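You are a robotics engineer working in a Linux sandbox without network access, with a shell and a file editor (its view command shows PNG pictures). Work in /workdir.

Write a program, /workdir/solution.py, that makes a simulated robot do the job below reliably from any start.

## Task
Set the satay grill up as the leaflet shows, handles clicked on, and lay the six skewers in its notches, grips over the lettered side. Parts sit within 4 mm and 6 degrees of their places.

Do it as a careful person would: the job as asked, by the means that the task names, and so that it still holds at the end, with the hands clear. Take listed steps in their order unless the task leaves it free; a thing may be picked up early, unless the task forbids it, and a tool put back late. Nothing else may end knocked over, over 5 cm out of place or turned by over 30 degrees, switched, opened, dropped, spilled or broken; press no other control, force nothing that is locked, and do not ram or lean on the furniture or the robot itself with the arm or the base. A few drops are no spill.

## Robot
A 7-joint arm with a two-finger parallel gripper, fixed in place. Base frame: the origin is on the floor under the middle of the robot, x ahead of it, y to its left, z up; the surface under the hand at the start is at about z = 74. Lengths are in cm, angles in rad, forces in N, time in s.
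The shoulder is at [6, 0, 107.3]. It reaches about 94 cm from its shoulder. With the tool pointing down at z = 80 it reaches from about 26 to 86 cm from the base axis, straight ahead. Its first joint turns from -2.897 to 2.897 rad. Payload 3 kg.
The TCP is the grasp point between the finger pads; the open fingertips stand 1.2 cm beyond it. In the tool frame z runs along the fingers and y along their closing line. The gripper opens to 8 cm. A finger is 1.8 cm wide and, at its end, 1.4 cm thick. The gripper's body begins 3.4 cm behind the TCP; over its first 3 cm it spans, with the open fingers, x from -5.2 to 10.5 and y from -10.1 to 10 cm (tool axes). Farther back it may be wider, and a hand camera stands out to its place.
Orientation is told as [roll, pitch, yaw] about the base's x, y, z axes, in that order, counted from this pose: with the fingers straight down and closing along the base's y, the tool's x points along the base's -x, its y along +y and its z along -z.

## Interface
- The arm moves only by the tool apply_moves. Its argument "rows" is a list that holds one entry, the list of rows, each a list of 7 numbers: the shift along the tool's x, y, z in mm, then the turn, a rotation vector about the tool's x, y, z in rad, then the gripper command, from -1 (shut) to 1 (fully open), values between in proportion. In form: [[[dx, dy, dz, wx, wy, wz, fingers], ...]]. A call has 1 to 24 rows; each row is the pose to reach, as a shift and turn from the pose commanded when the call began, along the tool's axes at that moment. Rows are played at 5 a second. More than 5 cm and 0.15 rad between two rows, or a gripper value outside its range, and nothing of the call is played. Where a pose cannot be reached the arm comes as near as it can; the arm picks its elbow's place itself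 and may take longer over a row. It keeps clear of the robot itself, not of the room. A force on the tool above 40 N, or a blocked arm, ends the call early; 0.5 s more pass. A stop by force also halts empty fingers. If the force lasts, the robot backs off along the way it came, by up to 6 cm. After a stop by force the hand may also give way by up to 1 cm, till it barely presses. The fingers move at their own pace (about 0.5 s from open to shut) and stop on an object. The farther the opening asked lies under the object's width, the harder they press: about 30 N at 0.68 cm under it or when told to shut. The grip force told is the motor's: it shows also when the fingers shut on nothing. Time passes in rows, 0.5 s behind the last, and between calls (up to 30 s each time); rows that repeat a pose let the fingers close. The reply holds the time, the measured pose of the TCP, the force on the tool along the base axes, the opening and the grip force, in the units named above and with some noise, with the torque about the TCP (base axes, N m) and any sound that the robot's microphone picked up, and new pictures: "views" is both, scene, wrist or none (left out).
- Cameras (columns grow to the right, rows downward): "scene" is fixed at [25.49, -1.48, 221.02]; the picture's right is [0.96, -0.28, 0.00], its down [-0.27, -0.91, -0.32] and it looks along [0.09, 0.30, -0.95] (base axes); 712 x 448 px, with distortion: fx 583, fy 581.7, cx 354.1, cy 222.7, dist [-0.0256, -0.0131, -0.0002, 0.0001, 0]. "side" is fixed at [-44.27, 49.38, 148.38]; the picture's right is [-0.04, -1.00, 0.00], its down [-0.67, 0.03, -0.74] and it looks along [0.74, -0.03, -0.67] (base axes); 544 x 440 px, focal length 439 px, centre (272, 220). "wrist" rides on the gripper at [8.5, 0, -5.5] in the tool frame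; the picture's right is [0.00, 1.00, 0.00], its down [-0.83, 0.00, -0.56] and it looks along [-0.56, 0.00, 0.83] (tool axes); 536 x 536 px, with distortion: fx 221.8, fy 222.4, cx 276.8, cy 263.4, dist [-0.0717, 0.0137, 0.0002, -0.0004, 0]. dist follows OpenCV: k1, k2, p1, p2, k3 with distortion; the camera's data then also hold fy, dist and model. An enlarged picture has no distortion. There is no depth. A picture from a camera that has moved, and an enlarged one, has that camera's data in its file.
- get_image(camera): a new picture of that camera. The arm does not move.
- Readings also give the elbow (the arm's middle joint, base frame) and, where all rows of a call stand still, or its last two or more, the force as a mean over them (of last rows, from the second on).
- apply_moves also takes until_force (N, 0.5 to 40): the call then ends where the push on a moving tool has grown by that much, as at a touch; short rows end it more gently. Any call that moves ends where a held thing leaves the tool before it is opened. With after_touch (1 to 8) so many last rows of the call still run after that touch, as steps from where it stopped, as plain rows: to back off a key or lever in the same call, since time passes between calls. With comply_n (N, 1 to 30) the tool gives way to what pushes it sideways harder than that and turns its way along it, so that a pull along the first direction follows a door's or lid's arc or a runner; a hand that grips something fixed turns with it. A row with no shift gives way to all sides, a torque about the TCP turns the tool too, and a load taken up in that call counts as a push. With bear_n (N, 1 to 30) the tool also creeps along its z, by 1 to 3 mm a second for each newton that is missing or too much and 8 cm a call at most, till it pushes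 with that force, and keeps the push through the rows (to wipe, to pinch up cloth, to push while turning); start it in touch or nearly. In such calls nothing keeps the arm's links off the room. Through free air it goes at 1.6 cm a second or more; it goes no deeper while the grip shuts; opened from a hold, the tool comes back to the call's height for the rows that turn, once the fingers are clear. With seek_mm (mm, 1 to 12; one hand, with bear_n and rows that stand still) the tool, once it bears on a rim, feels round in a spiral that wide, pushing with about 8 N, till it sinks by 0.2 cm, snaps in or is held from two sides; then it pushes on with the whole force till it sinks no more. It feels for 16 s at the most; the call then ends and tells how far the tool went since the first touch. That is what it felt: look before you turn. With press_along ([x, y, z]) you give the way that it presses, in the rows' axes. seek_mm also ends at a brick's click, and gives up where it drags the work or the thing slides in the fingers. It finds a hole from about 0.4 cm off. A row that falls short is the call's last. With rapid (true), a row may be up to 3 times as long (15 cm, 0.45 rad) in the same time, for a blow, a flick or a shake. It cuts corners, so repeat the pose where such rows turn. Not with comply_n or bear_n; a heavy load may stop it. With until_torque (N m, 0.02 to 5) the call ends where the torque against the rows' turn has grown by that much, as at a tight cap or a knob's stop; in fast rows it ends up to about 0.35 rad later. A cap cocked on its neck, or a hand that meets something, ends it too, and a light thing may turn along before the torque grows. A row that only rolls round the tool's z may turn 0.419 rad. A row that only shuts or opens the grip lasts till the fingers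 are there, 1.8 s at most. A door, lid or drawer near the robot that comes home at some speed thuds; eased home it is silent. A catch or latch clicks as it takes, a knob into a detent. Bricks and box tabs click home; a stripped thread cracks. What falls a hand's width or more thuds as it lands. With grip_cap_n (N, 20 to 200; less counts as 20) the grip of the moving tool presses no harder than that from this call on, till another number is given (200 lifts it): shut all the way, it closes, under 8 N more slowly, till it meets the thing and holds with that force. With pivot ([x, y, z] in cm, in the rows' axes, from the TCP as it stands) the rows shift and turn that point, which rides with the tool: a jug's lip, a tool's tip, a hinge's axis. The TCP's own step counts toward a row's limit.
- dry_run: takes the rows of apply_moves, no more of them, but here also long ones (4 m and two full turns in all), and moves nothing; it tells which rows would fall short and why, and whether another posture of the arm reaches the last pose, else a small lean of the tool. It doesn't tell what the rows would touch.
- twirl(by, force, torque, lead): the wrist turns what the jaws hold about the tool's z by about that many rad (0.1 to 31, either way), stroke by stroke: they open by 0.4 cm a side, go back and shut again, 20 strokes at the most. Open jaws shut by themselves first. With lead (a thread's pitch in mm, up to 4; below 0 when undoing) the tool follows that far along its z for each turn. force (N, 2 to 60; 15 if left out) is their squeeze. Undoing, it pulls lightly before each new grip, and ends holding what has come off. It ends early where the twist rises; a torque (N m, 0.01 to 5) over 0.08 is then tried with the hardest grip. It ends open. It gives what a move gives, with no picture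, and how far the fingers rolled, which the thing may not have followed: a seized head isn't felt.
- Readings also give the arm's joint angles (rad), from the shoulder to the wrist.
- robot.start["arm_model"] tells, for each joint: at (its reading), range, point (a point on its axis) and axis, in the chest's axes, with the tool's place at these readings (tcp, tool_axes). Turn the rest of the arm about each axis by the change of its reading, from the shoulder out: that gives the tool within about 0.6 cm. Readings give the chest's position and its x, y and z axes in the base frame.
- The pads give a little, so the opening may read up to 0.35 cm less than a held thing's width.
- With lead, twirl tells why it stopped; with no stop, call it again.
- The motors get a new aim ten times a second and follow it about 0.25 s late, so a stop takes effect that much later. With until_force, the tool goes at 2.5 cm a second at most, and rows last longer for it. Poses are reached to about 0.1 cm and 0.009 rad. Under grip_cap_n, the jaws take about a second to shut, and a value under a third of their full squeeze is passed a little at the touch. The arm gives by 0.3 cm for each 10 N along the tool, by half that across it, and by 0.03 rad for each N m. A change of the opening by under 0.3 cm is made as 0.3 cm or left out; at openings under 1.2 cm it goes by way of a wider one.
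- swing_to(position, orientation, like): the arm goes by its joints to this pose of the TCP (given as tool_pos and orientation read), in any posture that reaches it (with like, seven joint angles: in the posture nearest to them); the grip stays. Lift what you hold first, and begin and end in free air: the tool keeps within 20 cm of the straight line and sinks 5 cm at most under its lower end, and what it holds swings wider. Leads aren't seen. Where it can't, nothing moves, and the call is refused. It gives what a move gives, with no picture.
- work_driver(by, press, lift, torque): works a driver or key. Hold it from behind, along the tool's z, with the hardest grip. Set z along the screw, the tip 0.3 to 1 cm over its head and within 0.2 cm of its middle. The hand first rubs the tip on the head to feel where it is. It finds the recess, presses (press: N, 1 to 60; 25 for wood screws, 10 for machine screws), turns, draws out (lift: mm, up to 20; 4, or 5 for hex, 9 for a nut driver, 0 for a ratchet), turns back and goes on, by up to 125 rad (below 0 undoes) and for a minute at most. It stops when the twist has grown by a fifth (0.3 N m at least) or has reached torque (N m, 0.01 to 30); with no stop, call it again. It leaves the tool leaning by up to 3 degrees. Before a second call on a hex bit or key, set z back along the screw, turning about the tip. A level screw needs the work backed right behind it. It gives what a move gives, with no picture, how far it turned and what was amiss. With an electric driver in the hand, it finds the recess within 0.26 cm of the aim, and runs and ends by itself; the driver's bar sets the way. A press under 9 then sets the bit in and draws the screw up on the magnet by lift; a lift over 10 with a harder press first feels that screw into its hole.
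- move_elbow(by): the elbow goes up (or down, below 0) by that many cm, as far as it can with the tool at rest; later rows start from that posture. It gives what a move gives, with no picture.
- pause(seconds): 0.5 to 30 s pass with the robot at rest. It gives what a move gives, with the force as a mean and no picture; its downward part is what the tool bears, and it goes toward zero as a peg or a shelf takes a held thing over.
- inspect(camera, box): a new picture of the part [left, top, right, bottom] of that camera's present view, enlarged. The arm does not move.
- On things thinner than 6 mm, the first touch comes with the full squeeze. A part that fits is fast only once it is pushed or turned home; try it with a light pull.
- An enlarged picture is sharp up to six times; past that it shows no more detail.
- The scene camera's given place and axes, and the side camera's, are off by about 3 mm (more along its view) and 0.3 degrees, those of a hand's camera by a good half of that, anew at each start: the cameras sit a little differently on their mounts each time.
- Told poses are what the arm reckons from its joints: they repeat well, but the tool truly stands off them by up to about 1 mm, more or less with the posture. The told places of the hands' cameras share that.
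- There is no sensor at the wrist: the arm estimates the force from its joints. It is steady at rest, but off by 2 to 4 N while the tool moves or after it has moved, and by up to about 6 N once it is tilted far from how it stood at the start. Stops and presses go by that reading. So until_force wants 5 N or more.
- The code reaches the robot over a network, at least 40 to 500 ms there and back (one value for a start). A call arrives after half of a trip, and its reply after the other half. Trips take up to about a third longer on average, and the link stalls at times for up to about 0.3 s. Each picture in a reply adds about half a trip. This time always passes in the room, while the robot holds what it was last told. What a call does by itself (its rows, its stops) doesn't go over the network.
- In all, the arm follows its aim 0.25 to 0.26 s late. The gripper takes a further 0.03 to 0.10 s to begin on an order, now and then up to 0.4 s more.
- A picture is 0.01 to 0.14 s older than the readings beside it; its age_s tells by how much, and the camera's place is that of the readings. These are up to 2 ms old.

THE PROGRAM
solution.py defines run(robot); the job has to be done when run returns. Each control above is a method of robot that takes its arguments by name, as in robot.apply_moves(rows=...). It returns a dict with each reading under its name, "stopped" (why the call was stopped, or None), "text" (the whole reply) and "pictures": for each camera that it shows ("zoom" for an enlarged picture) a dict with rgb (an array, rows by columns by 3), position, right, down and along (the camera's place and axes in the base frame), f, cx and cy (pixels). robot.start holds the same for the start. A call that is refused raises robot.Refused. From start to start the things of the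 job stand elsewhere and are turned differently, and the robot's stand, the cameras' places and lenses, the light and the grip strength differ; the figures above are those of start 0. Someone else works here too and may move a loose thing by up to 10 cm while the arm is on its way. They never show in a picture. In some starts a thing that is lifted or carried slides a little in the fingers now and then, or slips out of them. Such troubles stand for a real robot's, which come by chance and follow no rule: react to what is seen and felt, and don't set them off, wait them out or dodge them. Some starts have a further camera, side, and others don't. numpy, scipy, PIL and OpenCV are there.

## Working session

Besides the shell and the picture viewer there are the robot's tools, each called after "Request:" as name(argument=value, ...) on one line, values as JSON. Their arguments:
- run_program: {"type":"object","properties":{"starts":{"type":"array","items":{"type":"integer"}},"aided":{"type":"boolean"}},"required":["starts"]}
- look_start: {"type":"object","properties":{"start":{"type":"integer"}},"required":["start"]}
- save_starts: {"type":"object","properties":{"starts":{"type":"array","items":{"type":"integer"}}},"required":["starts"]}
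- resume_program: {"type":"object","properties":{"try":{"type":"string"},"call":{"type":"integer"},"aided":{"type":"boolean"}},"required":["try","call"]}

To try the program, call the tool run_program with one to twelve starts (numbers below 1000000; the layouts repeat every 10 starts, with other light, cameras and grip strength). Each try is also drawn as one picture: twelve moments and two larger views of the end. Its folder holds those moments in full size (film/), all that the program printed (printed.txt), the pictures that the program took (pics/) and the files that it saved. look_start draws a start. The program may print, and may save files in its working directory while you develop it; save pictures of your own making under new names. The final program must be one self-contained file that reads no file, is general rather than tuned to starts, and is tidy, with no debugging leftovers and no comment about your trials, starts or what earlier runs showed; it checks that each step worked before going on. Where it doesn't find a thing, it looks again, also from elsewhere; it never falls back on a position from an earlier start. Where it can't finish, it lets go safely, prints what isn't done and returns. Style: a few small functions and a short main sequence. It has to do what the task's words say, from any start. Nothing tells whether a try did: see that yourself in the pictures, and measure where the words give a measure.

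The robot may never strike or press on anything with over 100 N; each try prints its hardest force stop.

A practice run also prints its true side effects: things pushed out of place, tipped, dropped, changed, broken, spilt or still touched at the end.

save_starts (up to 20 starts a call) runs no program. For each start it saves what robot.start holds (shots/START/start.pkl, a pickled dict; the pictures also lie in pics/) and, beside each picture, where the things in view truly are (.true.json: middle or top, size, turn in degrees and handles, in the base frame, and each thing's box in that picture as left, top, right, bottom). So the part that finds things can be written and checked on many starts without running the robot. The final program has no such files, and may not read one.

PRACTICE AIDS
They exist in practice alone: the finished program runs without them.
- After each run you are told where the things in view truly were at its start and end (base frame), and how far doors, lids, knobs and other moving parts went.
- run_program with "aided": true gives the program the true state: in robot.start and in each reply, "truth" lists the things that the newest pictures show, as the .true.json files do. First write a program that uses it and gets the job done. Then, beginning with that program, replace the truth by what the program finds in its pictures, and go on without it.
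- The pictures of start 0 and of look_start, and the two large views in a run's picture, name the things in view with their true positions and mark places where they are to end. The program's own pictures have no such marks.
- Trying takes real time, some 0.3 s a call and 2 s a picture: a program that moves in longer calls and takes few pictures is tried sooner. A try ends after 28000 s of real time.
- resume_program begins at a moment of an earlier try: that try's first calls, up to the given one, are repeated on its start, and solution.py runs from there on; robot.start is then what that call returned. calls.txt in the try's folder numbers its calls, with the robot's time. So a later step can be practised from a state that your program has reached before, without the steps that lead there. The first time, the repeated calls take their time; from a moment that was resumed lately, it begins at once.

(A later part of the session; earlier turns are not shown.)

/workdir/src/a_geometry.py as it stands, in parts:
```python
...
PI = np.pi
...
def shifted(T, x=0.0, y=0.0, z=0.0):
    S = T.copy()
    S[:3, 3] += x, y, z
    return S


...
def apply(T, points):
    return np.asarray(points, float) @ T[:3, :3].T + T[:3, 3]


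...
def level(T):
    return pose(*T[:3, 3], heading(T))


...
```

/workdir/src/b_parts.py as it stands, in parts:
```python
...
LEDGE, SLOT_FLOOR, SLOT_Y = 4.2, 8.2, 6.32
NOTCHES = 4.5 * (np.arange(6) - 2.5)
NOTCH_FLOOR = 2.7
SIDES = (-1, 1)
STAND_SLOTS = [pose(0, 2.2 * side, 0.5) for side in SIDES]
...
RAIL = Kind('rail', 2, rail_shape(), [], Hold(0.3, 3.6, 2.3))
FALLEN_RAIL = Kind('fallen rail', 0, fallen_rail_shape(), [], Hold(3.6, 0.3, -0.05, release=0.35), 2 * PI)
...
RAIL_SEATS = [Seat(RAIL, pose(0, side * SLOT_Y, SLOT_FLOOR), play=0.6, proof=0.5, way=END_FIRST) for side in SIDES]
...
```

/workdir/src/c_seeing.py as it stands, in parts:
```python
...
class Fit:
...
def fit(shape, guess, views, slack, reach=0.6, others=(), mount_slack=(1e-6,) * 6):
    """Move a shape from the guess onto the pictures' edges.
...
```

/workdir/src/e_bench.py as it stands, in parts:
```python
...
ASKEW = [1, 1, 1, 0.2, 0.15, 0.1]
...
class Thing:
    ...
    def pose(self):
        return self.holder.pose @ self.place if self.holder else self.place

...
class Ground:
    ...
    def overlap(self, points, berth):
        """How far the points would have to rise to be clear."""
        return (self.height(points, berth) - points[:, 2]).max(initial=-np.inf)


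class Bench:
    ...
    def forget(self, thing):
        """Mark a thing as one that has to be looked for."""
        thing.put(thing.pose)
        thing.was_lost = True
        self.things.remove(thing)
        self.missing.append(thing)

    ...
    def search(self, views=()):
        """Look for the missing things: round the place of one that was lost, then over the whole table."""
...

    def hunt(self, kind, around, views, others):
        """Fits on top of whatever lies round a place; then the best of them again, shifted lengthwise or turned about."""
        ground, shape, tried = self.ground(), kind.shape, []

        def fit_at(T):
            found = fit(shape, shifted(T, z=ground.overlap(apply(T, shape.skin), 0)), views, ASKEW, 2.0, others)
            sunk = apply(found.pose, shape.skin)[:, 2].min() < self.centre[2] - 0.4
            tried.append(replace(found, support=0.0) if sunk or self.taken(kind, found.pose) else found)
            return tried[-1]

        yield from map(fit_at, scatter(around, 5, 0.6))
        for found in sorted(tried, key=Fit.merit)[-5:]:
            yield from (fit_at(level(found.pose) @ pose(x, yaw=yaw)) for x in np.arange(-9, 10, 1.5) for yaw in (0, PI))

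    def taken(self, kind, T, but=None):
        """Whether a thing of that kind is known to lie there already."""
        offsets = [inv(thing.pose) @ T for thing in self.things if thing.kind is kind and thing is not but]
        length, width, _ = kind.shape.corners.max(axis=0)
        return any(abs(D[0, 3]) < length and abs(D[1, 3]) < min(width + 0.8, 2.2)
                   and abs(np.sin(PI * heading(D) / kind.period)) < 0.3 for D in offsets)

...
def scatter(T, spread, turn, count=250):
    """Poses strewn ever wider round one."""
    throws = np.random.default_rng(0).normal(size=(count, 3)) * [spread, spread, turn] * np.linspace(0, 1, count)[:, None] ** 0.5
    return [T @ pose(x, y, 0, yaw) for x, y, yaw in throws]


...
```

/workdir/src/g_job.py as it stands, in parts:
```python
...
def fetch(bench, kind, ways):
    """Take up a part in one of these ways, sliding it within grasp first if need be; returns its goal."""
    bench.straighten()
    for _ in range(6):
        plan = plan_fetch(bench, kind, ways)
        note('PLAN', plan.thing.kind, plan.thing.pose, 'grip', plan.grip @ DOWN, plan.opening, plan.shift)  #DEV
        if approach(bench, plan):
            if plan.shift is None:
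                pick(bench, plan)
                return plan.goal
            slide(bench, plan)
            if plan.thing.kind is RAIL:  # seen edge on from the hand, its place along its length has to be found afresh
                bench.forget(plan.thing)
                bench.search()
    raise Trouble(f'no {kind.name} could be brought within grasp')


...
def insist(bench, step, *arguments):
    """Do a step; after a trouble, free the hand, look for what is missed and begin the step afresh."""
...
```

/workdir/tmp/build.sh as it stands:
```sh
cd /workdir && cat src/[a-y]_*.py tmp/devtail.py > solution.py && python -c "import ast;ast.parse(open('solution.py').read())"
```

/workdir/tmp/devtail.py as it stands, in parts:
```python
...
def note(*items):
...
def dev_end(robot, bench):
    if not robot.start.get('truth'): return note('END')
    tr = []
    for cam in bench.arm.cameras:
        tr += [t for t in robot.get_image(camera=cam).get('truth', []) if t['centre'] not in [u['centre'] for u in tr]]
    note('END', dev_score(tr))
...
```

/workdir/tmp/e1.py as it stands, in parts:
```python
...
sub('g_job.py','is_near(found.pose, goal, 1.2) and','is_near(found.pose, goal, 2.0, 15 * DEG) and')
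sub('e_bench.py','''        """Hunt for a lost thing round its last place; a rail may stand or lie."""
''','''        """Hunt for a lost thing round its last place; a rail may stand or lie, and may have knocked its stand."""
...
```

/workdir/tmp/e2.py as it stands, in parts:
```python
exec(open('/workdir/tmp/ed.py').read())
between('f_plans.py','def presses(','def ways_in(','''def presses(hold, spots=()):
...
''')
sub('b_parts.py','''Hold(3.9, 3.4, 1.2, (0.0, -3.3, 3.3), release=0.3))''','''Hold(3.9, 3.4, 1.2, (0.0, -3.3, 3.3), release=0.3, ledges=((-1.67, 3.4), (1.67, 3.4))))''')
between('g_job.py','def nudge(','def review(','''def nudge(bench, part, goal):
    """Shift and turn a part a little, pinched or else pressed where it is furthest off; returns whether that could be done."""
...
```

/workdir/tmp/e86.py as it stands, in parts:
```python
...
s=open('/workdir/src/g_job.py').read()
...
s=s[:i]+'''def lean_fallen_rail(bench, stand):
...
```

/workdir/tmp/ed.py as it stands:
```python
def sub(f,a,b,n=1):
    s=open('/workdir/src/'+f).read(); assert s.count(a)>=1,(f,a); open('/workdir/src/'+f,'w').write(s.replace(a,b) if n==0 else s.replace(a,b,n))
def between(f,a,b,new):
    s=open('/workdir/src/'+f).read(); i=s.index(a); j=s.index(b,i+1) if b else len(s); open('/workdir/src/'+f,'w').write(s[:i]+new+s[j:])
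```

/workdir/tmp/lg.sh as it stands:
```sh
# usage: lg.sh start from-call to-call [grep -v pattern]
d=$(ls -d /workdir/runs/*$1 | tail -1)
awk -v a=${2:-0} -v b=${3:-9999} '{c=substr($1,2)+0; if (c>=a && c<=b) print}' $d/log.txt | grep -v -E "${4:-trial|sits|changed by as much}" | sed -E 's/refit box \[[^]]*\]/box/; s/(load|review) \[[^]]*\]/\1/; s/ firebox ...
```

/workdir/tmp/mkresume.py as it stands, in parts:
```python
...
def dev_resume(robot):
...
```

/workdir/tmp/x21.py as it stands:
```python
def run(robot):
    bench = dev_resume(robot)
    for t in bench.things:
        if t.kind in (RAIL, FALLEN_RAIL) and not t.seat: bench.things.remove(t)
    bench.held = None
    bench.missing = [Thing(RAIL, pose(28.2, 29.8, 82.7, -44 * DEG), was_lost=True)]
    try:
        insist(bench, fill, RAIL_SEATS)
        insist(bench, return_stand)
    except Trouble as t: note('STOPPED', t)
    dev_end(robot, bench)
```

```bash
cd /workdir; python - <<'E'
exec(open('/workdir/tmp/ed.py').read())
between('e_bench.py','    def hunt(','    def taken(','''    def hunt(self, kind, around, views, others):
        """Fits on top of whatever lies round a place; then the best of them again, shifted lengthwise or turned about."""
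        ground, shape, tried = self.ground(), kind.shape, []

        def fit_at(T):
            found = fit(shape, T, views, ASKEW, 2.0, others)
            sunk = apply(found.pose, shape.skin)[:, 2].min() < self.centre[2] - 0.4
            tried.append(replace(found, support=0.0) if sunk or self.taken(kind, found.pose) else found)
            return tried[-1]

        def fit_on_top(T):
            return fit_at(shifted(T, z=ground.overlap(apply(T, shape.skin), 0)))

        yield from map(fit_on_top, scatter(around, 5, 0.6))
        for found in sorted(tried, key=Fit.merit)[-5:]:
            yield from (fit_on_top(level(found.pose) @ pose(x, yaw=yaw)) for x in np.arange(-9, 10, 1.5) for yaw in (0, PI))
        best = max(tried, key=Fit.merit)
        yield from (fit_at(best.pose @ pose(notches * PITCH)) for notches in (-2, -1, 1, 2))

''')
sub('b_parts.py','''NOTCHES = 4.5 * (np.arange(6) - 2.5)
NOTCH_FLOOR = 2.7
''','''NOTCH_STEP, NOTCH_FLOOR = 4.5, 2.7
NOTCHES = NOTCH_STEP * (np.arange(6) - 2.5)
''')
sub('e_bench.py','notches * PITCH','notches * NOTCH_STEP')
sub('g_job.py','''            if plan.thing.kind is RAIL:  # seen edge on from the hand, its place along its length has to be found afresh''','''            if plan.thing.kind in (RAIL, FALLEN_RAIL):  # from close by, one notch cannot be told from the next''')
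E
python tmp/mkresume.py 080_start219 329 tmp/x21.py
```

```text
(no output)
```

Request:
resume_program(try="080_start219", call=336, aided=true)

```text
start 219: the program ran to its end; ended at 731 s after 91 calls; force stops 0; side effects: none; picture: runs/089_start219/film.png
truly, at the start (base frame, cm): grill firebox middle [39.6, 45.7, 79.1], turned 137.0 degrees; fire grate middle [15.9, 58.4, 76.2], turned 41.0 degrees; charcoal log middle [-11.6, 60.9, 75.7], turned 38.0 degrees; charcoal log middle [-1.9, 75.0, 75.7], turned 41.0 degrees; charcoal log middle [35.2, 78.9, 75.7], turned 78.0 degrees; charcoal log middle [17.1, 80.9, 75.7], turned -49.0 degrees; notched rail middle [23.8, 24.9, 76.3], turned -44.0 degrees; notched rail middle [26.9, 28.0, 76.3], turned -44.0 degrees; shrimp skewer middle [46.9, 5.8, 75.5], turned 45.0 degrees; vegetable skewer middle [61.2, 20.3, 75.6], turned 45.0 degrees; shrimp skewer middle [50.5, 9.4, 75.5], turned 45.0 degrees; shrimp skewer middle [54.0, 13.0, 75.5], turned 45.0 degrees; vegetable skewer middle [75.8, 29.5, 74.9], turned 101.0 degrees; shrimp skewer middle [57.6, 16.7, 75.5], turned 45.0 degrees; grill handle middle [6.2, 63.3, 75.2], turned 143.0 degrees; grill handle middle [21.5, 41.7, 75.2], turned -137.0 degrees
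truly, at the end (base frame, cm): grill firebox middle [39.6, 45.7, 79.1], turned 137.0 degrees; fire grate middle [39.7, 45.7, 80.4], turned 137.0 degrees; charcoal log middle [46.3, 39.2, 80.5], turned 136.0 degrees; charcoal log middle [32.7, 52.1, 80.5], turned 137.0 degrees; charcoal log middle [36.7, 48.4, 80.5], turned 137.0 degrees; charcoal log middle [42.4, 43.0, 80.5], turned 136.0 degrees; notched rail middle [43.9, 50.3, 84.0], turned -43.0 degrees; notched rail middle [35.3, 41.1, 84.0], turned -43.0 degrees; shrimp skewer middle [46.9, 5.8, 75.5], turned 45.0 degrees; vegetable skewer middle [61.2, 20.3, 75.6], turned 45.0 degrees; shrimp skewer middle [50.5, 9.4, 75.5], turned 45.0 degrees; shrimp skewer middle [54.0, 13.0, 75.5], turned 45.0 degrees; vegetable skewer middle [75.8, 29.5, 74.9], turned 101.0 degrees; shrimp skewer middle [57.6, 16.7, 75.5], turned 45.0 degrees; grill handle middle [51.4, 34.5, 81.7], turned -42.0 degrees; grill handle middle [27.7, 56.9, 81.7], turned -44.0 degrees
```

```bash
cd /workdir; W=170 sh tmp/lg.sh 089_start219 0 400 'trial|sits|refit box|locate|load|changed by|opening' | head -50; cat > tmp/x22.py <<'E'
def run(robot):
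    bench = dev_resume(robot); arm, box = bench.arm, bench.box
    rails = [t for t in bench.things if t.kind is RAIL]
    bench.forget(rails[1])
    try:
        insist(bench, fill, RAIL_SEATS)
    except Trouble as t: note('STOPPED', t)
    dev_end(robot, bench)
E
python tmp/mkresume.py 087_start219 85 tmp/x22.py
```

```text
[8] finds rail []
[8] RUMMAGED [27.5 29.29 74.99 -44.89 -0.22 -28.33] s=0.47 n=1275 err=[-0.3 -1.7 2.7 0.1] tilt=90 rail
[8] RUMMAGED [28.92 30.27 74.14 -44.97 -0.14 2.49] s=0.97 n=664 fallen rail
[8] resting [28.92 30.26 74.1 -44.98 -0.06 0.05] s=0.97 n=668 fallen rail
[8] PLAN fallen rail [28.92 30.26 74.1 -44.98 -0.06 0.05] grip [0. 0. 1.5 75. 0. 0.] 0.000 [-16.27 16.26]
[27] finds fallen rail []
[27] RUMMAGED [12.93 44.27 74.41 135.8 0.04 -16.81] s=0.40 n=1279 err=[0.6 -1.8 2.1 -0.2] tilt=90 rail
[27] RUMMAGED [13.71 46.02 74.13 -44.59 -0.08 3.38] s=0.94 n=802 fallen rail
[27] resting [13.71 46.01 74.09 -44.58 -0.04 0.05] s=0.94 n=806 fallen rail
[27] PLAN fallen rail [13.71 46.01 74.09 -44.58 -0.04 0.05] grip [0. 0. 1.15 180. 0. 0.] 5.200 None
[35] pinch fallen rail 0.025 3.550 38.200
[51] side [0. -4. 0. 0. 0. 0.]
[55] [-1.0, 1.3, -0.8]
[57] [-2.1, -0.5, 2.1]
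[58] reply at [28.01 29.32 75.75 135.08 0.17 -175.3] off [-0.03 -0. 0.44 0. 0. 0.] F [-2.1, -0.1, -2.7]
[62] STOOD UP 0.270 38.100 [0. 0. 3.5 180. 0. 180.]
[81] lowered 0.064
[86] review s=0.56 n=398 err=[0. -0.3 0.1 -0.4] rail off [0.01 0.34 0. 0.18 -0.01 0.]
[86] review s=0.89 n=378 err=[0.1 -0.3 0.1 -0.5] rail off [-0.12 0.28 0. 0.04 0. -0.06]
[88] review s=0.59 n=792 err=[0. -0.3 0.1 -0.6] rail off [0.08 0.39 0. 0.02 0.01 -0.03]
[88] END worst 43.77 vege-7 [-24. 3.8 -9.5] a-92 t0; shri-11 [-19.3 8.8 -9.5] a-92 t0; shri-2 [-28.3 8.8 -9.5] a-92 t0; vege7 [-37.5 3.8 -9.5] a-92 t0; shri2 [-32.8 8.8 -
```

Request:
resume_program(try="087_start219", call=422, aided=true)

```text
start 219: the program ran to its end; ended at 1208 s after 102 calls; force stops 0; side effects: none; picture: runs/090_start219/film.png
truly, at the start (base frame, cm): grill firebox middle [39.6, 45.7, 79.1], turned 137.0 degrees; fire grate middle [15.9, 58.4, 76.2], turned 41.0 degrees; charcoal log middle [-11.6, 60.9, 75.7], turned 38.0 degrees; charcoal log middle [-1.9, 75.0, 75.7], turned 41.0 degrees; charcoal log middle [35.2, 78.9, 75.7], turned 78.0 degrees; charcoal log middle [17.1, 80.9, 75.7], turned -49.0 degrees; notched rail middle [23.8, 24.9, 76.3], turned -44.0 degrees; notched rail middle [26.9, 28.0, 76.3], turned -44.0 degrees; shrimp skewer middle [46.9, 5.8, 75.5], turned 45.0 degrees; vegetable skewer middle [61.2, 20.3, 75.6], turned 45.0 degrees; shrimp skewer middle [50.5, 9.4, 75.5], turned 45.0 degrees; shrimp skewer middle [54.0, 13.0, 75.5], turned 45.0 degrees; vegetable skewer middle [75.8, 29.5, 74.9], turned 101.0 degrees; shrimp skewer middle [57.6, 16.7, 75.5], turned 45.0 degrees; grill handle middle [6.2, 63.3, 75.2], turned 143.0 degrees; grill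 handle middle [21.5, 41.7, 75.2], turned -137.0 degrees
truly, at the end (base frame, cm): grill firebox middle [39.6, 45.7, 79.1], turned 137.0 degrees; fire grate middle [39.7, 45.7, 80.4], turned 137.0 degrees; charcoal log middle [46.3, 39.2, 80.5], turned 136.0 degrees; charcoal log middle [32.7, 52.1, 80.5], turned 137.0 degrees; charcoal log middle [36.7, 48.4, 80.5], turned 137.0 degrees; charcoal log middle [42.4, 43.0, 80.5], turned 136.0 degrees; notched rail middle [43.9, 50.3, 84.0], turned -43.0 degrees; notched rail middle [38.6, 38.0, 82.9], turned -44.0 degrees; shrimp skewer middle [46.9, 5.8, 75.5], turned 45.0 degrees; vegetable skewer middle [61.2, 20.3, 75.6], turned 45.0 degrees; shrimp skewer middle [50.5, 9.4, 75.5], turned 45.0 degrees; shrimp skewer middle [54.0, 13.0, 75.5], turned 45.0 degrees; vegetable skewer middle [75.8, 29.5, 74.9], turned 101.0 degrees; shrimp skewer middle [57.6, 16.7, 75.5], turned 45.0 degrees; grill handle middle [51.4, 34.5, 81.7], turned -42.0 degrees; grill handle middle [27.7, 56.9, 81.7], turned -44.0 degrees
Trying again: no rail can be reached
Trying again: no rail can be reached
Trying again: no rail was found
Trying again: no rail can be reached
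Trying again: no rail can be reached
Trying again: no rail can be reached
Trying again: no rail can be reached
Trying again: no rail can be reached
Trying again: no rail can be reached
```

```bash
cd /workdir; W=170 sh tmp/lg.sh 090_start219 0 400 'trial|sits|refit box|changed by|opening' | head -50
```

```text
[6] finds rail []
[6] RUMMAGED [39.09 37.59 81.28 135.94 17.45 -0.4] s=0.85 n=915 err=[0.6 0. 0.2 -0.1] tilt=18 rail
[6] RUMMAGED [35.45 42.73 83.98 139.81 7.37 7.37] s=0.53 n=552 fallen rail
[6] resting [39.64 38.11 74.07 134.84 0.03 0.01] s=0.11 n=66 err=[0.7 0.8 -7. -1.2] tilt=18 rail
[6] TROUBLE no rail can be reached
[13] finds rail []
[13] RUMMAGED [39.25 38.1 81.62 -43.65 -15.32 9.25] s=0.76 n=1049 err=[0.4 0.5 0.5 0.3] tilt=18 rail
[13] RUMMAGED [36.59 42.74 83.47 130.1 8.11 -3.12] s=0.53 n=703 fallen rail
[13] resting [39.75 37.49 74.07 -43.38 0.04 -0.01] s=0.50 n=183 err=[1.2 0.4 -7. 0.6] tilt=18 rail
[13] TROUBLE no rail can be reached
[20] finds rail []
[20] RUMMAGED [31.39 43.83 84.06 136.09 3.06 -9.44] s=0.65 n=772 err=[-9.2 -0.8 3. 0.1] tilt=18 rail
[20] RUMMAGED [34.53 38.92 84.93 -44.15 -2.06 -5.44] s=0.51 n=690 fallen rail
[28] finds rail []
[38] finds rail []
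[38] TROUBLE no rail was found
[45] finds rail []
[45] RUMMAGED [39.07 37.6 81.27 -44.1 -17.48 0.31] s=0.85 n=950 err=[0.6 0. 0.2 -0.1] tilt=18 rail
[45] RUMMAGED [33.93 39.47 84.93 -44.16 -1.37 -8.64] s=0.53 n=678 fallen rail
[45] resting [39.38 37.2 74.07 -43.84 0.07 0.] s=0.40 n=175 err=[1.1 0. -7. 0.2] tilt=18 rail
[45] TROUBLE no rail can be reached
[52] finds rail []
[52] RUMMAGED [35.98 41.17 80.45 -43.27 -14.05 8.57] s=0.75 n=853 err=[-4.1 0.5 -0.6 0.7] tilt=18 rail
[52] RUMMAGED [34.03 39.3 84.68 -44.93 -3.79 -5.05] s=0.49 n=646 fallen rail
[52] resting [35.66 41.34 74.07 -44. 0.03 0.] s=0.73 n=52 err=[-4.4 0.4 -7. 0.] tilt=18 rail
[52] TROUBLE no rail can be reached
[59] finds rail []
[59] RUMMAGED [39.08 37.59 81.3 -44.06 -17.38 0.59] s=0.86 n=932 err=[0.6 0. 0.2 -0.1] tilt=18 rail
[59] RUMMAGED [33.94 39.54 85.16 -45.07 -0.19 -8.9] s=0.51 n=744 fallen rail
[59] resting [39.79 38.54 74.07 -45.23 0.03 0.] s=0.13 n=60 err=[0.5 1.2 -7. -1.2] tilt=18 rail
[59] TROUBLE no rail can be reached
[66] finds rail []
[66] RUMMAGED [35.95 40.64 79.95 -43.89 -17.17 0.31] s=0.81 n=806 err=[-3.7 0.1 -1.2 0.1] tilt=18 rail
[66] RUMMAGED [36.91 37.14 83.88 -42.02 3.82 14.67] s=0.48 n=642 fallen rail
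[66] resting [36.02 40.81 74.07 -43.49 -0.01 -0.01] s=0.65 n=85 err=[-3.8 0.2 -7. 0.5] tilt=18 rail
[66] TROUBLE no rail can be reached
[73] finds rail []
[73] RUMMAGED [39.1 37.6 81.29 -44.05 -17.39 0.57] s=0.86 n=921 err=[0.6 0.1 0.2 0.] tilt=18 rail
[73] RUMMAGED [36. 42.03 84.16 136.74 1.99 -4.41] s=0.51 n=590 fallen rail
[73] resting [39.86 38.16 74.06 -46.17 -0.04 0.] s=0.12 n=72 err=[0.8 1. -7. -2.2] tilt=18 rail
[73] TROUBLE no rail can be reached
[80] finds rail []
[80] RUMMAGED [39.07 37.6 81.32 -44.07 -17.54 0.37] s=0.85 n=942 err=[0.6 0. 0.2 -0.1] tilt=18 rail
[80] RUMMAGED [34.06 40.08 83.39 -44.1 -17.69 -6.69] s=0.57 n=630 fallen rail
[80] resting [39.5 37.23 74.06 -43.4 0.06 0.] s=0.42 n=216 err=[1.2 0.1 -7. 0.6] tilt=18 rail
[80] TROUBLE no rail can be reached
[87] finds rail []
[87] RUMMAGED [25.11 50.46 83.41 -40.54 15.4 11.99] s=0.68 n=311 err=[-18.4 -0.4 2.3 3.5] tilt=18 rail
[87] RUMMAGED [31.39 44.92 82.12 -43.78 -2.1 -14.42] s=0.49 n=481 fallen rail
[87] resting [26. 50.56 74.06 -45.66 0.14 0.02] s=0.32 n=153 err=[-17.8 0.3 -7. -1.7] tilt=18 rail
```

```bash
cd /workdir; python - <<'E'
import glob,re,numpy as np
S=[]
for f in glob.glob('runs/0[56]*_start*/log.txt')+glob.glob('runs/080*/log.txt'):
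    calls={}
    for l in open(f):
        m=re.search(r'\[(\d+) .*review .* s=([\d.]+) n=(\d+) .* rail off \[([^\]]*)\]',l)
        if m and int(m.group(3))>550: S.append((float(m.group(2)),abs(float(m.group(4).split()[1])),f[5:18]))
S.sort(); print(len(S),S[:8]); print(np.percentile([s[1] for s in S],[50,90,99,100]))
E
sh tmp/build.sh
```

```text
40 [(0.42, 0.18, '059_start135/'), (0.45, 0.11, '058_start28/l'), (0.51, 0.18, '059_start136/'), (0.57, 0.39, '080_start212/'), (0.61, 0.39, '060_start142/'), (0.62, 0.34, '060_start148/'), (0.66, 0.15, '064_start169/'), (0.67, 0.22, '060_start141/')]
[0.09  0.229 0.39  0.39 ]
```

Request:
run_program(starts=[220,221,222,223,224,225,226,227,228,229], aided=true)

```text
start 220: the program ran to its end; ended at 714 s after 490 calls; force stops 0; side effects: none; picture: runs/091_start220/film.png
truly, at the start (base frame, cm): grill firebox middle [39.8, 41.1, 79.1], turned -46.0 degrees; fire grate middle [20.2, 57.0, 76.2], turned 46.0 degrees; charcoal log middle [9.3, 65.1, 75.7], turned 103.0 degrees; charcoal log middle [36.2, 80.6, 75.7], turned 87.0 degrees; charcoal log middle [12.3, 75.1, 75.7], turned -147.0 degrees; charcoal log middle [23.5, 80.1, 75.7], turned 25.0 degrees; notched rail middle [27.5, 29.0, 76.3], turned -41.0 degrees; notched rail middle [30.3, 32.3, 76.3], turned -41.0 degrees; shrimp skewer middle [47.5, 7.2, 75.4], turned -123.0 degrees; vegetable skewer middle [72.4, 19.7, 75.6], turned -150.0 degrees; shrimp skewer middle [56.6, 9.7, 75.5], turned 45.0 degrees; shrimp skewer middle [60.2, 13.3, 75.5], turned 45.0 degrees; vegetable skewer middle [67.7, 38.6, 74.8], turned -143.0 degrees; shrimp skewer middle [63.8, 16.9, 75.5], turned 45.0 degrees; grill handle middle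 [-5.2, 65.8, 75.2], turned -88.0 degrees; grill handle middle [3.4, 53.8, 75.2], turned 150.0 degrees
truly, at the end (base frame, cm): grill firebox middle [39.8, 41.1, 79.1], turned -46.0 degrees; fire grate middle [39.8, 41.1, 80.4], turned -46.0 degrees; charcoal log middle [33.3, 47.8, 80.5], turned 134.0 degrees; charcoal log middle [42.5, 38.4, 80.5], turned 134.0 degrees; charcoal log middle [46.3, 34.3, 80.5], turned 135.0 degrees; charcoal log middle [37.0, 43.8, 80.5], turned -46.0 degrees; notched rail middle [35.3, 36.7, 84.0], turned 134.0 degrees; notched rail middle [44.3, 45.6, 84.0], turned 134.0 degrees; shrimp skewer middle [30.3, 47.6, 85.0], turned -46.0 degrees; vegetable skewer middle [33.4, 44.3, 85.0], turned -46.0 degrees; shrimp skewer middle [36.5, 41.1, 85.0], turned -46.0 degrees; shrimp skewer middle [39.7, 37.8, 85.0], turned -46.0 degrees; vegetable skewer middle [42.9, 34.7, 85.0], turned -46.0 degrees; shrimp skewer middle [46.0, 31.5, 85.0], turned -46.0 degrees; grill handle middle [51.2, 29.4, 81.7], turned -45.0 degrees; grill handle middle [28.4, 52.8, 81.7], turned 134.0 degrees

start 221: the program ran to its end; ended at 804 s after 512 calls; force stops 0; side effects: none; picture: runs/091_start221/film.png
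truly, at the start (base frame, cm): grill firebox middle [55.6, 33.3, 79.1], turned -47.0 degrees; fire grate middle [35.1, 54.7, 76.2], turned 60.0 degrees; charcoal log middle [18.4, 62.1, 75.7], turned -41.0 degrees; charcoal log middle [37.6, 77.8, 75.7], turned -71.0 degrees; charcoal log middle [22.8, 72.0, 75.7], turned 49.0 degrees; charcoal log middle [55.1, 50.7, 75.7], turned -134.0 degrees; notched rail middle [42.3, 22.3, 76.3], turned -46.0 degrees; notched rail middle [45.4, 25.4, 76.3], turned -46.0 degrees; shrimp skewer middle [64.1, -4.0, 75.1], turned -128.0 degrees; vegetable skewer middle [81.6, 13.4, 75.6], turned 45.0 degrees; shrimp skewer middle [70.7, 2.6, 75.5], turned 45.0 degrees; shrimp skewer middle [74.4, 6.2, 75.5], turned 45.0 degrees; vegetable skewer middle [86.1, 15.3, 75.6], turned -132.0 degrees; shrimp skewer middle [78.0, 9.8, 75.5], turned 45.0 degrees; grill handle middle [9.9, 56.2, 75.2], turned 31.0 degrees; grill handle middle [18.1, 44.9, 75.2], turned 59.0 degrees
truly, at the end (base frame, cm): grill firebox middle [55.6, 33.3, 79.1], turned -47.0 degrees; fire grate middle [55.6, 33.4, 80.4], turned -47.0 degrees; charcoal log middle [49.3, 40.2, 80.5], turned -47.0 degrees; charcoal log middle [58.2, 30.5, 80.5], turned -47.0 degrees; charcoal log middle [62.0, 26.4, 80.5], turned -47.0 degrees; charcoal log middle [53.1, 36.2, 80.5], turned 132.0 degrees; notched rail middle [51.1, 28.9, 84.0], turned 133.0 degrees; notched rail middle [60.4, 37.5, 84.0], turned 132.0 degrees; shrimp skewer middle [46.4, 40.0, 85.0], turned -48.0 degrees; vegetable skewer middle [58.6, 26.7, 85.0], turned -48.0 degrees; shrimp skewer middle [52.4, 33.3, 85.0], turned -48.0 degrees; shrimp skewer middle [55.5, 30.0, 85.0], turned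 -48.0 degrees; vegetable skewer middle [49.5, 36.7, 85.0], turned -48.0 degrees; shrimp skewer middle [61.6, 23.4, 85.0], turned -48.0 degrees; grill handle middle [66.7, 21.3, 81.7], turned -48.0 degrees; grill handle middle [44.6, 45.3, 81.7], turned -47.0 degrees

start 222: the program ran to its end; ended at 731 s after 537 calls; force stops 0; side effects: none; picture: runs/091_start222/film.png
truly, at the start (base frame, cm): grill firebox middle [46.8, 34.4, 79.1], turned -51.0 degrees; fire grate middle [28.2, 53.8, 76.2], turned 49.0 degrees; charcoal log middle [5.3, 55.6, 75.7], turned -61.0 degrees; charcoal log middle [43.1, 79.4, 75.7], turned -140.0 degrees; charcoal log middle [37.4, 74.4, 75.7], turned -138.0 degrees; charcoal log middle [58.0, 48.3, 75.7], turned 3.0 degrees; notched rail middle [37.1, 17.5, 76.3], turned -50.0 degrees; notched rail middle [40.5, 20.3, 76.3], turned -50.0 degrees; shrimp skewer middle [58.3, -5.4, 75.1], turned -142.0 degrees; vegetable skewer middle [75.6, 11.9, 75.6], turned 40.0 degrees; shrimp skewer middle [63.8, 2.1, 75.5], turned 40.0 degrees; shrimp skewer middle [67.7, 5.4, 75.5], turned 40.0 degrees; vegetable skewer middle [72.3, 37.4, 74.8], turned -136.0 degrees; shrimp skewer middle [71.7, 8.6, 75.5], turned 40.0 degrees; grill handle middle [16.0, 39.3, 75.2], turned 79.0 degrees; grill handle middle [17.9, 60.5, 75.2], turned 118.0 degrees
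truly, at the end (base frame, cm): grill firebox middle [46.8, 34.4, 79.1], turned -51.0 degrees; fire grate middle [46.8, 34.3, 80.4], turned -52.0 degrees; charcoal log middle [41.0, 41.6, 80.5], turned -50.0 degrees; charcoal log middle [49.1, 31.4, 80.5], turned 129.0 degrees; charcoal log middle [44.3, 37.3, 80.5], turned 129.0 degrees; charcoal log middle [52.7, 27.0, 80.5], turned -52.0 degrees; notched rail middle [42.0, 30.4, 84.0], turned 129.0 degrees; notched rail middle [51.9, 38.2, 84.0], turned 129.0 degrees; shrimp skewer middle [52.0, 24.1, 85.0], turned -52.0 degrees; vegetable skewer middle [40.7, 38.0, 85.0], turned -51.0 degrees; shrimp skewer middle [38.1, 41.6, 85.0], turned -51.0 degrees; shrimp skewer middle [43.6, 34.6, 85.0], turned -52.0 degrees; vegetable skewer middle [49.2, 27.6, 85.0], turned -52.0 degrees; shrimp skewer middle [46.4, 31.1, 85.0], turned -52.0 degrees; grill handle middle [36.7, 47.1, 81.7], turned -51.0 degrees; grill handle middle [57.0, 21.6, 81.7], turned 129.0 degrees

start 223: the program ran to its end; ended at 727 s after 524 calls; force stops 0; side effects: none; picture: runs/091_start223/film.png
truly, at the start (base frame, cm): grill firebox middle [52.0, 14.6, 79.1], turned -92.0 degrees; fire grate middle [53.0, 41.7, 76.2], turned 0.0 degrees; charcoal log middle [44.5, 60.5, 75.7], turned -143.0 degrees; charcoal log middle [71.4, 32.0, 75.7], turned 77.0 degrees; charcoal log middle [56.3, 57.9, 75.7], turned -175.0 degrees; charcoal log middle [66.7, 57.7, 75.7], turned 74.0 degrees; notched rail middle [35.3, 18.3, 76.3], turned -91.0 degrees; notched rail middle [39.7, 18.2, 76.3], turned -91.0 degrees; shrimp skewer middle [36.0, -12.8, 75.5], turned 2.0 degrees; vegetable skewer middle [69.2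, 13.7, 74.8], turned -163.0 degrees; shrimp skewer middle [42.3, -18.3, 75.5], turned -3.0 degrees; shrimp skewer middle [47.4, -18.5, 75.5], turned -3.0 degrees; vegetable skewer middle [60.3, -21.4, 75.6], turned 2.0 degrees; shrimp skewer middle [52.5, -18.7, 75.5], turned -3.0 degrees; grill handle middle [34.4, 48.6, 75.2], turned -21.0 degrees; grill handle middle [33.1, 63.1, 75.2], turned 53.0 degrees
truly, at the end (base frame, cm): grill firebox middle [52.0, 14.6, 79.1], turned -92.0 degrees; fire grate middle [52.0, 14.6, 80.4], turned -92.0 degrees; charcoal log middle [52.3, 23.9, 80.5], turned -92.0 degrees; charcoal log middle [51.6, 5.3, 80.5], turned -92.0 degrees; charcoal log middle [52.0, 18.4, 80.5], turned 88.0 degrees; charcoal log middle [51.9, 10.7, 80.5], turned -91.0 degrees; notched rail middle [45.7, 14.8, 84.0], turned -92.0 degrees; notched rail middle [58.3, 14.6, 84.0], turned 88.0 degrees; shrimp skewer middle [49.8, 26.0, 85.0], turned -91.0 degrees; vegetable skewer middle [49.6, 7.9, 85.0], turned -91.0 degrees; shrimp skewer middle [49.7, 17.0, 85.0], turned -92.0 degrees; shrimp skewer middle [49.5, 12.5, 85.0], turned -91.0 degrees; vegetable skewer middle [49.8, 21.5, 85.0], turned -92.0 degrees; shrimp skewer middle [49.3, 3.5, 85.0], turned -91.0 degrees; grill handle middle [52.5, 30.9, 81.7], turned -91.0 degrees; grill handle middle [51.6, -1.7, 81.7], turned -91.0 degrees
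Trying again: the log is not where it was
Trying again: no log could be brought within grasp

start 224: the program ran to its end; ended at 884 s after 509 calls; force stops 0; side effects: none; picture: runs/091_start224/film.png
truly, at the start (base frame, cm): grill firebox middle [58.7, 22.5, 79.1], turned -41.0 degrees; fire grate middle [37.7, 39.0, 76.2], turned 48.0 degrees; charcoal log middle [16.9, 55.0, 75.7], turned -80.0 degrees; charcoal log middle [42.0, 71.8, 75.7], turned -67.0 degrees; charcoal log middle [33.5, 63.1, 75.7], turned 123.0 degrees; charcoal log middle [29.2, 50.2, 75.7], turned -68.0 degrees; notched rail middle [42.2, 8.3, 76.3], turned -49.0 degrees; notched rail middle [45.5, 11.2, 76.3], turned -49.0 degrees; shrimp skewer middle [61.3, -14.3, 75.2], turned -135.0 degrees; vegetable skewer middle [82.6, -1.9, 75.6], turned 45.0 degrees; shrimp skewer middle [71.8, -12.7, 75.5], turned 45.0 degrees; shrimp skewer middle [75.4, -9.1, 75.5], turned 45.0 degrees; vegetable skewer middle [86.2, 1.7, 75.6], turned 45.0 degrees; shrimp skewer middle [79.0, -5.5, 75.5], turned 45.0 degrees; grill handle middle [13.9, 40.1, 75.2], turned -78.0 degrees; grill handle middle [25.9, 24.2, 75.2], turned -106.0 degrees
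truly, at the end (base frame, cm): grill firebox middle [58.7, 22.5, 79.1], turned -41.0 degrees; fire grate middle [58.6, 22.6, 80.4], turned 139.0 degrees; charcoal log middle [65.8, 16.4, 80.5], turned 139.0 degrees; charcoal log middle [61.6, 20.0, 80.5], turned -41.0 degrees; charcoal log middle [55.7, 25.0, 80.5], turned 139.0 degrees; charcoal log middle [51.6, 28.7, 80.5], turned -41.0 degrees; notched rail middle [54.5, 17.8, 84.0], turned 139.0 degrees; notched rail middle [62.8, 27.3, 84.0], turned 139.0 degrees; shrimp skewer middle [48.6, 28.1, 85.0], turned -41.0 degrees; vegetable skewer middle [52.0, 25.2, 85.0], turned -41.0 degrees; shrimp skewer middle [55.4, 22.1, 85.0], turned -41.0 degrees; shrimp skewer middle [58.8, 19.3, 85.0], turned -41.0 degrees; vegetable skewer middle [62.2, 16.5, 85.0], turned -41.0 degrees; shrimp skewer middle [65.6, 13.3, 85.0], turned -41.0 degrees; grill handle middle [71.0, 11.9, 81.7], turned -41.0 degrees; grill handle middle [46.4, 33.2, 81.7], turned 139.0 degrees
Trying again: the arm was stopped on its way (stopped in row 3: the held thing left the tool; the commanded pose is now the measured one)
Trying again: the arm was stopped on its way (stopped in row 5: the held thing left the tool; the commanded pose is now the measured one)

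start 225: the program ran to its end; ended at 713 s after 514 calls; force stops 0; side effects: none; picture: runs/091_start225/film.png
truly, at the start (base frame, cm): grill firebox middle [47.7, 41.4, 79.1], turned -40.0 degrees; fire grate middle [31.5, 60.9, 76.2], turned 46.0 degrees; charcoal log middle [5.0, 70.5, 75.7], turned -13.0 degrees; charcoal log middle [19.4, 74.0, 75.7], turned -112.0 degrees; charcoal log middle [51.3, 59.7, 75.7], turned -41.0 degrees; charcoal log middle [44.1, 78.2, 75.7], turned -141.0 degrees; notched rail middle [33.6, 29.8, 76.3], turned -44.0 degrees; notched rail middle [36.6, 33.0, 76.3], turned -44.0 degrees; shrimp skewer middle [60.2, 1.9, 75.5], turned 45.0 degrees; vegetable skewer middle [74.5, 16.4, 75.6], turned 45.0 degrees; shrimp skewer middle [63.8, 5.5, 75.5], turned 45.0 degrees; shrimp skewer middle [67.3, 9.2, 75.5], turned 45.0 degrees; vegetable skewer middle [82.7, 22.6, 75.4], turned -103.0 degrees; shrimp skewer middle [70.9, 12.8, 75.5], turned 45.0 degrees; grill handle middle [9.2, 56.0, 75.2], turned 76.0 degrees; grill handle middle [18.1, 43.9, 75.2], turned 54.0 degrees
truly, at the end (base frame, cm): grill firebox middle [47.7, 41.4, 79.1], turned -40.0 degrees; fire grate middle [47.8, 41.4, 80.4], turned -40.0 degrees; charcoal log middle [40.5, 47.5, 80.5], turned 140.0 degrees; charcoal log middle [44.7, 43.9, 80.5], turned 140.0 degrees; charcoal log middle [54.9, 35.4, 80.5], turned -40.0 degrees; charcoal log middle [50.7, 38.9, 80.5], turned 140.0 degrees; notched rail middle [43.7, 36.5, 84.0], turned 140.0 degrees; notched rail middle [51.9, 46.2, 84.0], turned 140.0 degrees; shrimp skewer middle [37.7, 46.8, 85.0], turned -40.0 degrees; vegetable skewer middle [51.4, 35.3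, 85.0], turned -40.0 degrees; shrimp skewer middle [44.5, 41.1, 85.0], turned -40.0 degrees; shrimp skewer middle [48.0, 38.2, 85.0], turned -40.0 degrees; vegetable skewer middle [41.2, 44.0, 85.0], turned -40.0 degrees; shrimp skewer middle [54.9, 32.4, 85.0], turned -40.0 degrees; grill handle middle [60.2, 30.9, 81.7], turned -39.0 degrees; grill handle middle [35.2, 51.9, 81.7], turned -40.0 degrees
Trying again: the arm was stopped on its way (stopped in row 5: the held thing left the tool; the commanded pose is now the measured one)

start 226: the program ran to its end; ended at 327 s after 214 calls; force stops 0; side effects: none; picture: runs/091_start226/film.png
truly, at the start (base frame, cm): grill firebox middle [41.5, 40.5, 79.1], turned -42.0 degrees; fire grate middle [22.1, 59.9, 76.2], turned 45.0 degrees; charcoal log middle [3.5, 70.9, 75.7], turned -31.0 degrees; charcoal log middle [16.2, 75.3, 75.7], turned -101.0 degrees; charcoal log middle [37.6, 74.4, 75.7], turned -124.0 degrees; charcoal log middle [25.2, 83.9, 75.7], turned 138.0 degrees; notched rail middle [26.3, 30.0, 76.3], turned -47.0 degrees; notched rail middle [29.5, 33.0, 76.3], turned -47.0 degrees; shrimp skewer middle [50.6, 1.2, 75.2], turned 38.0 degrees; vegetable skewer middle [67.2, 19.7, 75.6], turned 47.0 degrees; shrimp skewer middle [56.7, 8.5, 75.5], turned 47.0 degrees; shrimp skewer middle [60.2, 12.2, 75.5], turned 47.0 degrees; vegetable skewer middle [62.1, 40.7, 74.8], turned -116.0 degrees; shrimp skewer middle [63.7, 15.9, 75.5], turned 47.0 degrees; grill handle middle [2.3, 54.5, 75.2], turned 54.0 degrees; grill handle middle [10.6, 44.1, 75.2], turned 67.0 degrees
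truly, at the end (base frame, cm): grill firebox middle [41.5, 40.5, 79.1], turned -42.0 degrees; fire grate middle [41.4, 40.5, 80.4], turned -42.0 degrees; charcoal log middle [34.6, 46.8, 80.5], turned -43.0 degrees; charcoal log middle [48.3, 34.1, 80.5], turned 137.0 degrees; charcoal log middle [42.7, 83.0, 75.7], turned -117.0 degrees; charcoal log middle [38.4, 43.1, 80.5], turned 138.0 degrees; notched rail middle [26.3, 30.0, 76.3], turned -47.0 degrees; notched rail middle [29.5, 33.0, 76.3], turned -47.0 degrees; shrimp skewer middle [50.6, 1.2, 75.2], turned 38.0 degrees; vegetable skewer middle [67.2, 19.7, 75.6], turned 47.0 degrees; shrimp skewer middle [56.7, 8.5, 75.5], turned 47.0 degrees; shrimp skewer middle [60.2, 12.2, 75.5], turned 47.0 degrees; vegetable skewer middle [62.1, 40.7, 74.8], turned -116.0 degrees; shrimp skewer middle [63.7, 15.9, 75.5], turned 47.0 degrees; grill handle middle [53.5, 29.5, 81.7], turned -42.0 degrees; grill handle middle [29.4, 51.5, 81.7], turned -43.0 degrees
Trying again: the arm was stopped on its way (stopped in row 4: the held thing left the tool; the commanded pose is now the measured one)
Trying again: no log can be reached
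Trying again: no log can be reached
Trying again: no log can be reached
Trying again: no log can be reached
Trying again: no log can be reached
Trying again: no log can be reached
Trying again: no log can be reached
Trying again: no log can be reached
Stopped: no log can be reached. Not in place: log, rail, rail, vegetable skewer, shrimp skewer, shrimp skewer, vegetable skewer, shrimp skewer, shrimp skewer

start 227: the program ran to its end; ended at 755 s after 473 calls; force stops 0; side effects: none; picture: runs/091_start227/film.png
truly, at the start (base frame, cm): grill firebox middle [41.3, 49.9, 79.1], turned -36.0 degrees; fire grate middle [19.9, 65.1, 76.2], turned 44.0 degrees; charcoal log middle [-0.3, 80.8, 75.7], turned 137.0 degrees; charcoal log middle [16.7, 78.6, 75.7], turned 50.0 degrees; charcoal log middle [45.9, 65.3, 75.7], turned -144.0 degrees; charcoal log middle [30.0, 83.1, 75.7], turned 132.0 degrees; notched rail middle [28.7, 35.7, 76.3], turned -45.0 degrees; notched rail middle [31.8, 38.8, 76.3], turned -45.0 degrees; shrimp skewer middle [46.1, 13.1, 74.7], turned 46.0 degrees; vegetable skewer middle [68.1, 29.3, 75.6], turned 51.0 degrees; shrimp skewer middle [58.3, 13.1, 75.5], turned -129.0 degrees; shrimp skewer middle [61.7, 21.4, 75.5], turned 51.0 degrees; vegetable skewer middle [74.7, 31.7, 75.6], turned -138.0 degrees; shrimp skewer middle [64.9, 25.4, 75.5], turned 51.0 degrees; grill handle middle [2.3, 64.5, 75.2], turned 83.0 degrees; grill handle middle [10.4, 48.2, 75.2], turned -137.0 degrees
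truly, at the end (base frame, cm): grill firebox middle [41.3, 49.9, 79.1], turned -36.0 degrees; fire grate middle [41.2, 49.8, 80.4], turned -37.0 degrees; charcoal log middle [48.8, 44.3, 80.5], turned 144.0 degrees; charcoal log middle [33.7, 55.3, 80.5], turned 145.0 degrees; charcoal log middle [38.2, 52.2, 80.5], turned 143.0 degrees; charcoal log middle [44.4, 47.6, 80.5], turned 144.0 degrees; notched rail middle [37.6, 44.7, 84.0], turned 144.0 degrees; notched rail middle [45.2, 54.9, 84.0], turned 144.0 degrees; shrimp skewer middle [30.8, 54.5, 85.0], turned -37.0 degrees; vegetable skewer middle [34.5, 51.9, 85.0], turned -37.0 degrees; shrimp skewer middle [38.1, 49.2, 85.0], turned -37.0 degrees; shrimp skewer middle [41.7, 46.6, 85.0], turned -37.0 degrees; vegetable skewer middle [45.4, 44.0, 85.0], turned -37.0 degrees; shrimp skewer middle [49.0, 41.2, 85.0], turned -37.0 degrees; grill handle middle [54.4, 40.2, 81.7], turned -37.0 degrees; grill handle middle [28.2, 59.5, 81.7], turned 144.0 degrees

start 228: the program ran to its end; ended at 728 s after 504 calls; force stops 0; side effects: none; picture: runs/091_start228/film.png
truly, at the start (base frame, cm): grill firebox middle [60.0, 15.6, 79.1], turned -94.0 degrees; fire grate middle [58.0, 41.7, 76.2], turned 0.0 degrees; charcoal log middle [49.2, 54.0, 75.7], turned 0.0 degrees; charcoal log middle [55.0, 53.1, 75.7], turned -2.0 degrees; charcoal log middle [62.1, 55.5, 75.7], turned -3.0 degrees; charcoal log middle [73.2, 54.7, 75.7], turned -147.0 degrees; notched rail middle [41.4, 18.0, 76.3], turned -98.0 degrees; notched rail middle [45.8, 17.5, 76.3], turned -98.0 degrees; shrimp skewer middle [40.8, -17.7, 75.5], turned -1.0 degrees; vegetable skewer middle [61.2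, -17.9, 75.6], turned -1.0 degrees; shrimp skewer middle [45.9, -17.8, 75.5], turned -1.0 degrees; shrimp skewer middle [51.0, -17.8, 75.5], turned -1.0 degrees; vegetable skewer middle [83.1, -12.5, 74.8], turned 163.0 degrees; shrimp skewer middle [56.1, -17.9, 75.5], turned -1.0 degrees; grill handle middle [57.9, 66.7, 75.2], turned 100.0 degrees; grill handle middle [40.5, 49.2, 75.2], turned 0.0 degrees
truly, at the end (base frame, cm): grill firebox middle [60.0, 15.6, 79.1], turned -94.0 degrees; fire grate middle [60.1, 15.6, 80.4], turned -94.0 degrees; charcoal log middle [60.7, 24.9, 80.5], turned -94.0 degrees; charcoal log middle [59.3, 6.3, 80.5], turned -94.0 degrees; charcoal log middle [60.3, 19.4, 80.5], turned -94.0 degrees; charcoal log middle [59.7, 11.8, 80.5], turned 86.0 degrees; notched rail middle [53.8, 16.1, 84.0], turned -94.0 degrees; notched rail middle [66.3, 15.3, 84.0], turned -94.0 degrees; shrimp skewer middle [58.6, 27.0, 85.0], turned -94.0 degrees; vegetable skewer middle [58.2, 22.5, 85.0], turned -94.0 degrees; shrimp skewer middle [57.9, 18.0, 85.0], turned -94.0 degrees; shrimp skewer middle [57.5, 13.5, 85.0], turned -94.0 degrees; vegetable skewer middle [57.2, 9.0, 85.0], turned -94.0 degrees; shrimp skewer middle [57.0, 4.6, 85.0], turned -94.0 degrees; grill handle middle [58.9, -0.7, 81.7], turned 87.0 degrees; grill handle middle [61.2, 31.8, 81.7], turned -95.0 degrees

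start 229: the program ran to its end; ended at 742 s after 494 calls; force stops 0; side effects: none; picture: runs/091_start229/film.png
truly, at the start (base frame, cm): grill firebox middle [39.6, 45.7, 79.1], turned 137.0 degrees; fire grate middle [15.9, 58.4, 76.2], turned 41.0 degrees; charcoal log middle [-11.5, 60.9, 75.7], turned 38.0 degrees; charcoal log middle [-1.9, 75.0, 75.7], turned 41.0 degrees; charcoal log middle [35.2, 78.9, 75.7], turned 78.0 degrees; charcoal log middle [17.1, 80.9, 75.7], turned -49.0 degrees; notched rail middle [23.9, 24.9, 76.3], turned -44.0 degrees; notched rail middle [26.9, 28.0, 76.3], turned -44.0 degrees; shrimp skewer middle [46.9, 5.8, 75.5], turned 45.0 degrees; vegetable skewer middle [61.2, 20.3, 75.6], turned 45.0 degrees; shrimp skewer middle [50.5, 9.4, 75.5], turned 45.0 degrees; shrimp skewer middle [54.0, 13.0, 75.5], turned 45.0 degrees; vegetable skewer middle [75.8, 29.5, 74.9], turned 101.0 degrees; shrimp skewer middle [57.6, 16.7, 75.5], turned 45.0 degrees; grill handle middle [6.2, 63.3, 75.2], turned 143.0 degrees; grill handle middle [21.5, 41.7, 75.2], turned -137.0 degrees
truly, at the end (base frame, cm): grill firebox middle [39.6, 45.7, 79.1], turned 137.0 degrees; fire grate middle [39.7, 45.6, 80.4], turned 137.0 degrees; charcoal log middle [46.4, 39.3, 80.5], turned 136.0 degrees; charcoal log middle [32.9, 52.2, 80.5], turned 137.0 degrees; charcoal log middle [36.8, 48.3, 80.5], turned 137.0 degrees; charcoal log middle [42.4, 43.0, 80.5], turned 136.0 degrees; notched rail middle [43.9, 50.3, 84.0], turned -43.0 degrees; notched rail middle [35.2, 41.2, 84.0], turned -43.0 degrees; shrimp skewer middle [49.3, 39.7, 85.0], turned 137.0 degrees; vegetable skewer middle [46.0, 42.7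, 85.0], turned 136.0 degrees; shrimp skewer middle [42.8, 45.9, 85.0], turned 136.0 degrees; shrimp skewer middle [39.7, 49.0, 85.0], turned 136.0 degrees; vegetable skewer middle [36.3, 52.1, 85.0], turned 136.0 degrees; shrimp skewer middle [33.1, 55.2, 85.0], turned 136.0 degrees; grill handle middle [51.4, 34.5, 81.7], turned -42.0 degrees; grill handle middle [27.8, 56.9, 81.7], turned -43.0 degrees
```

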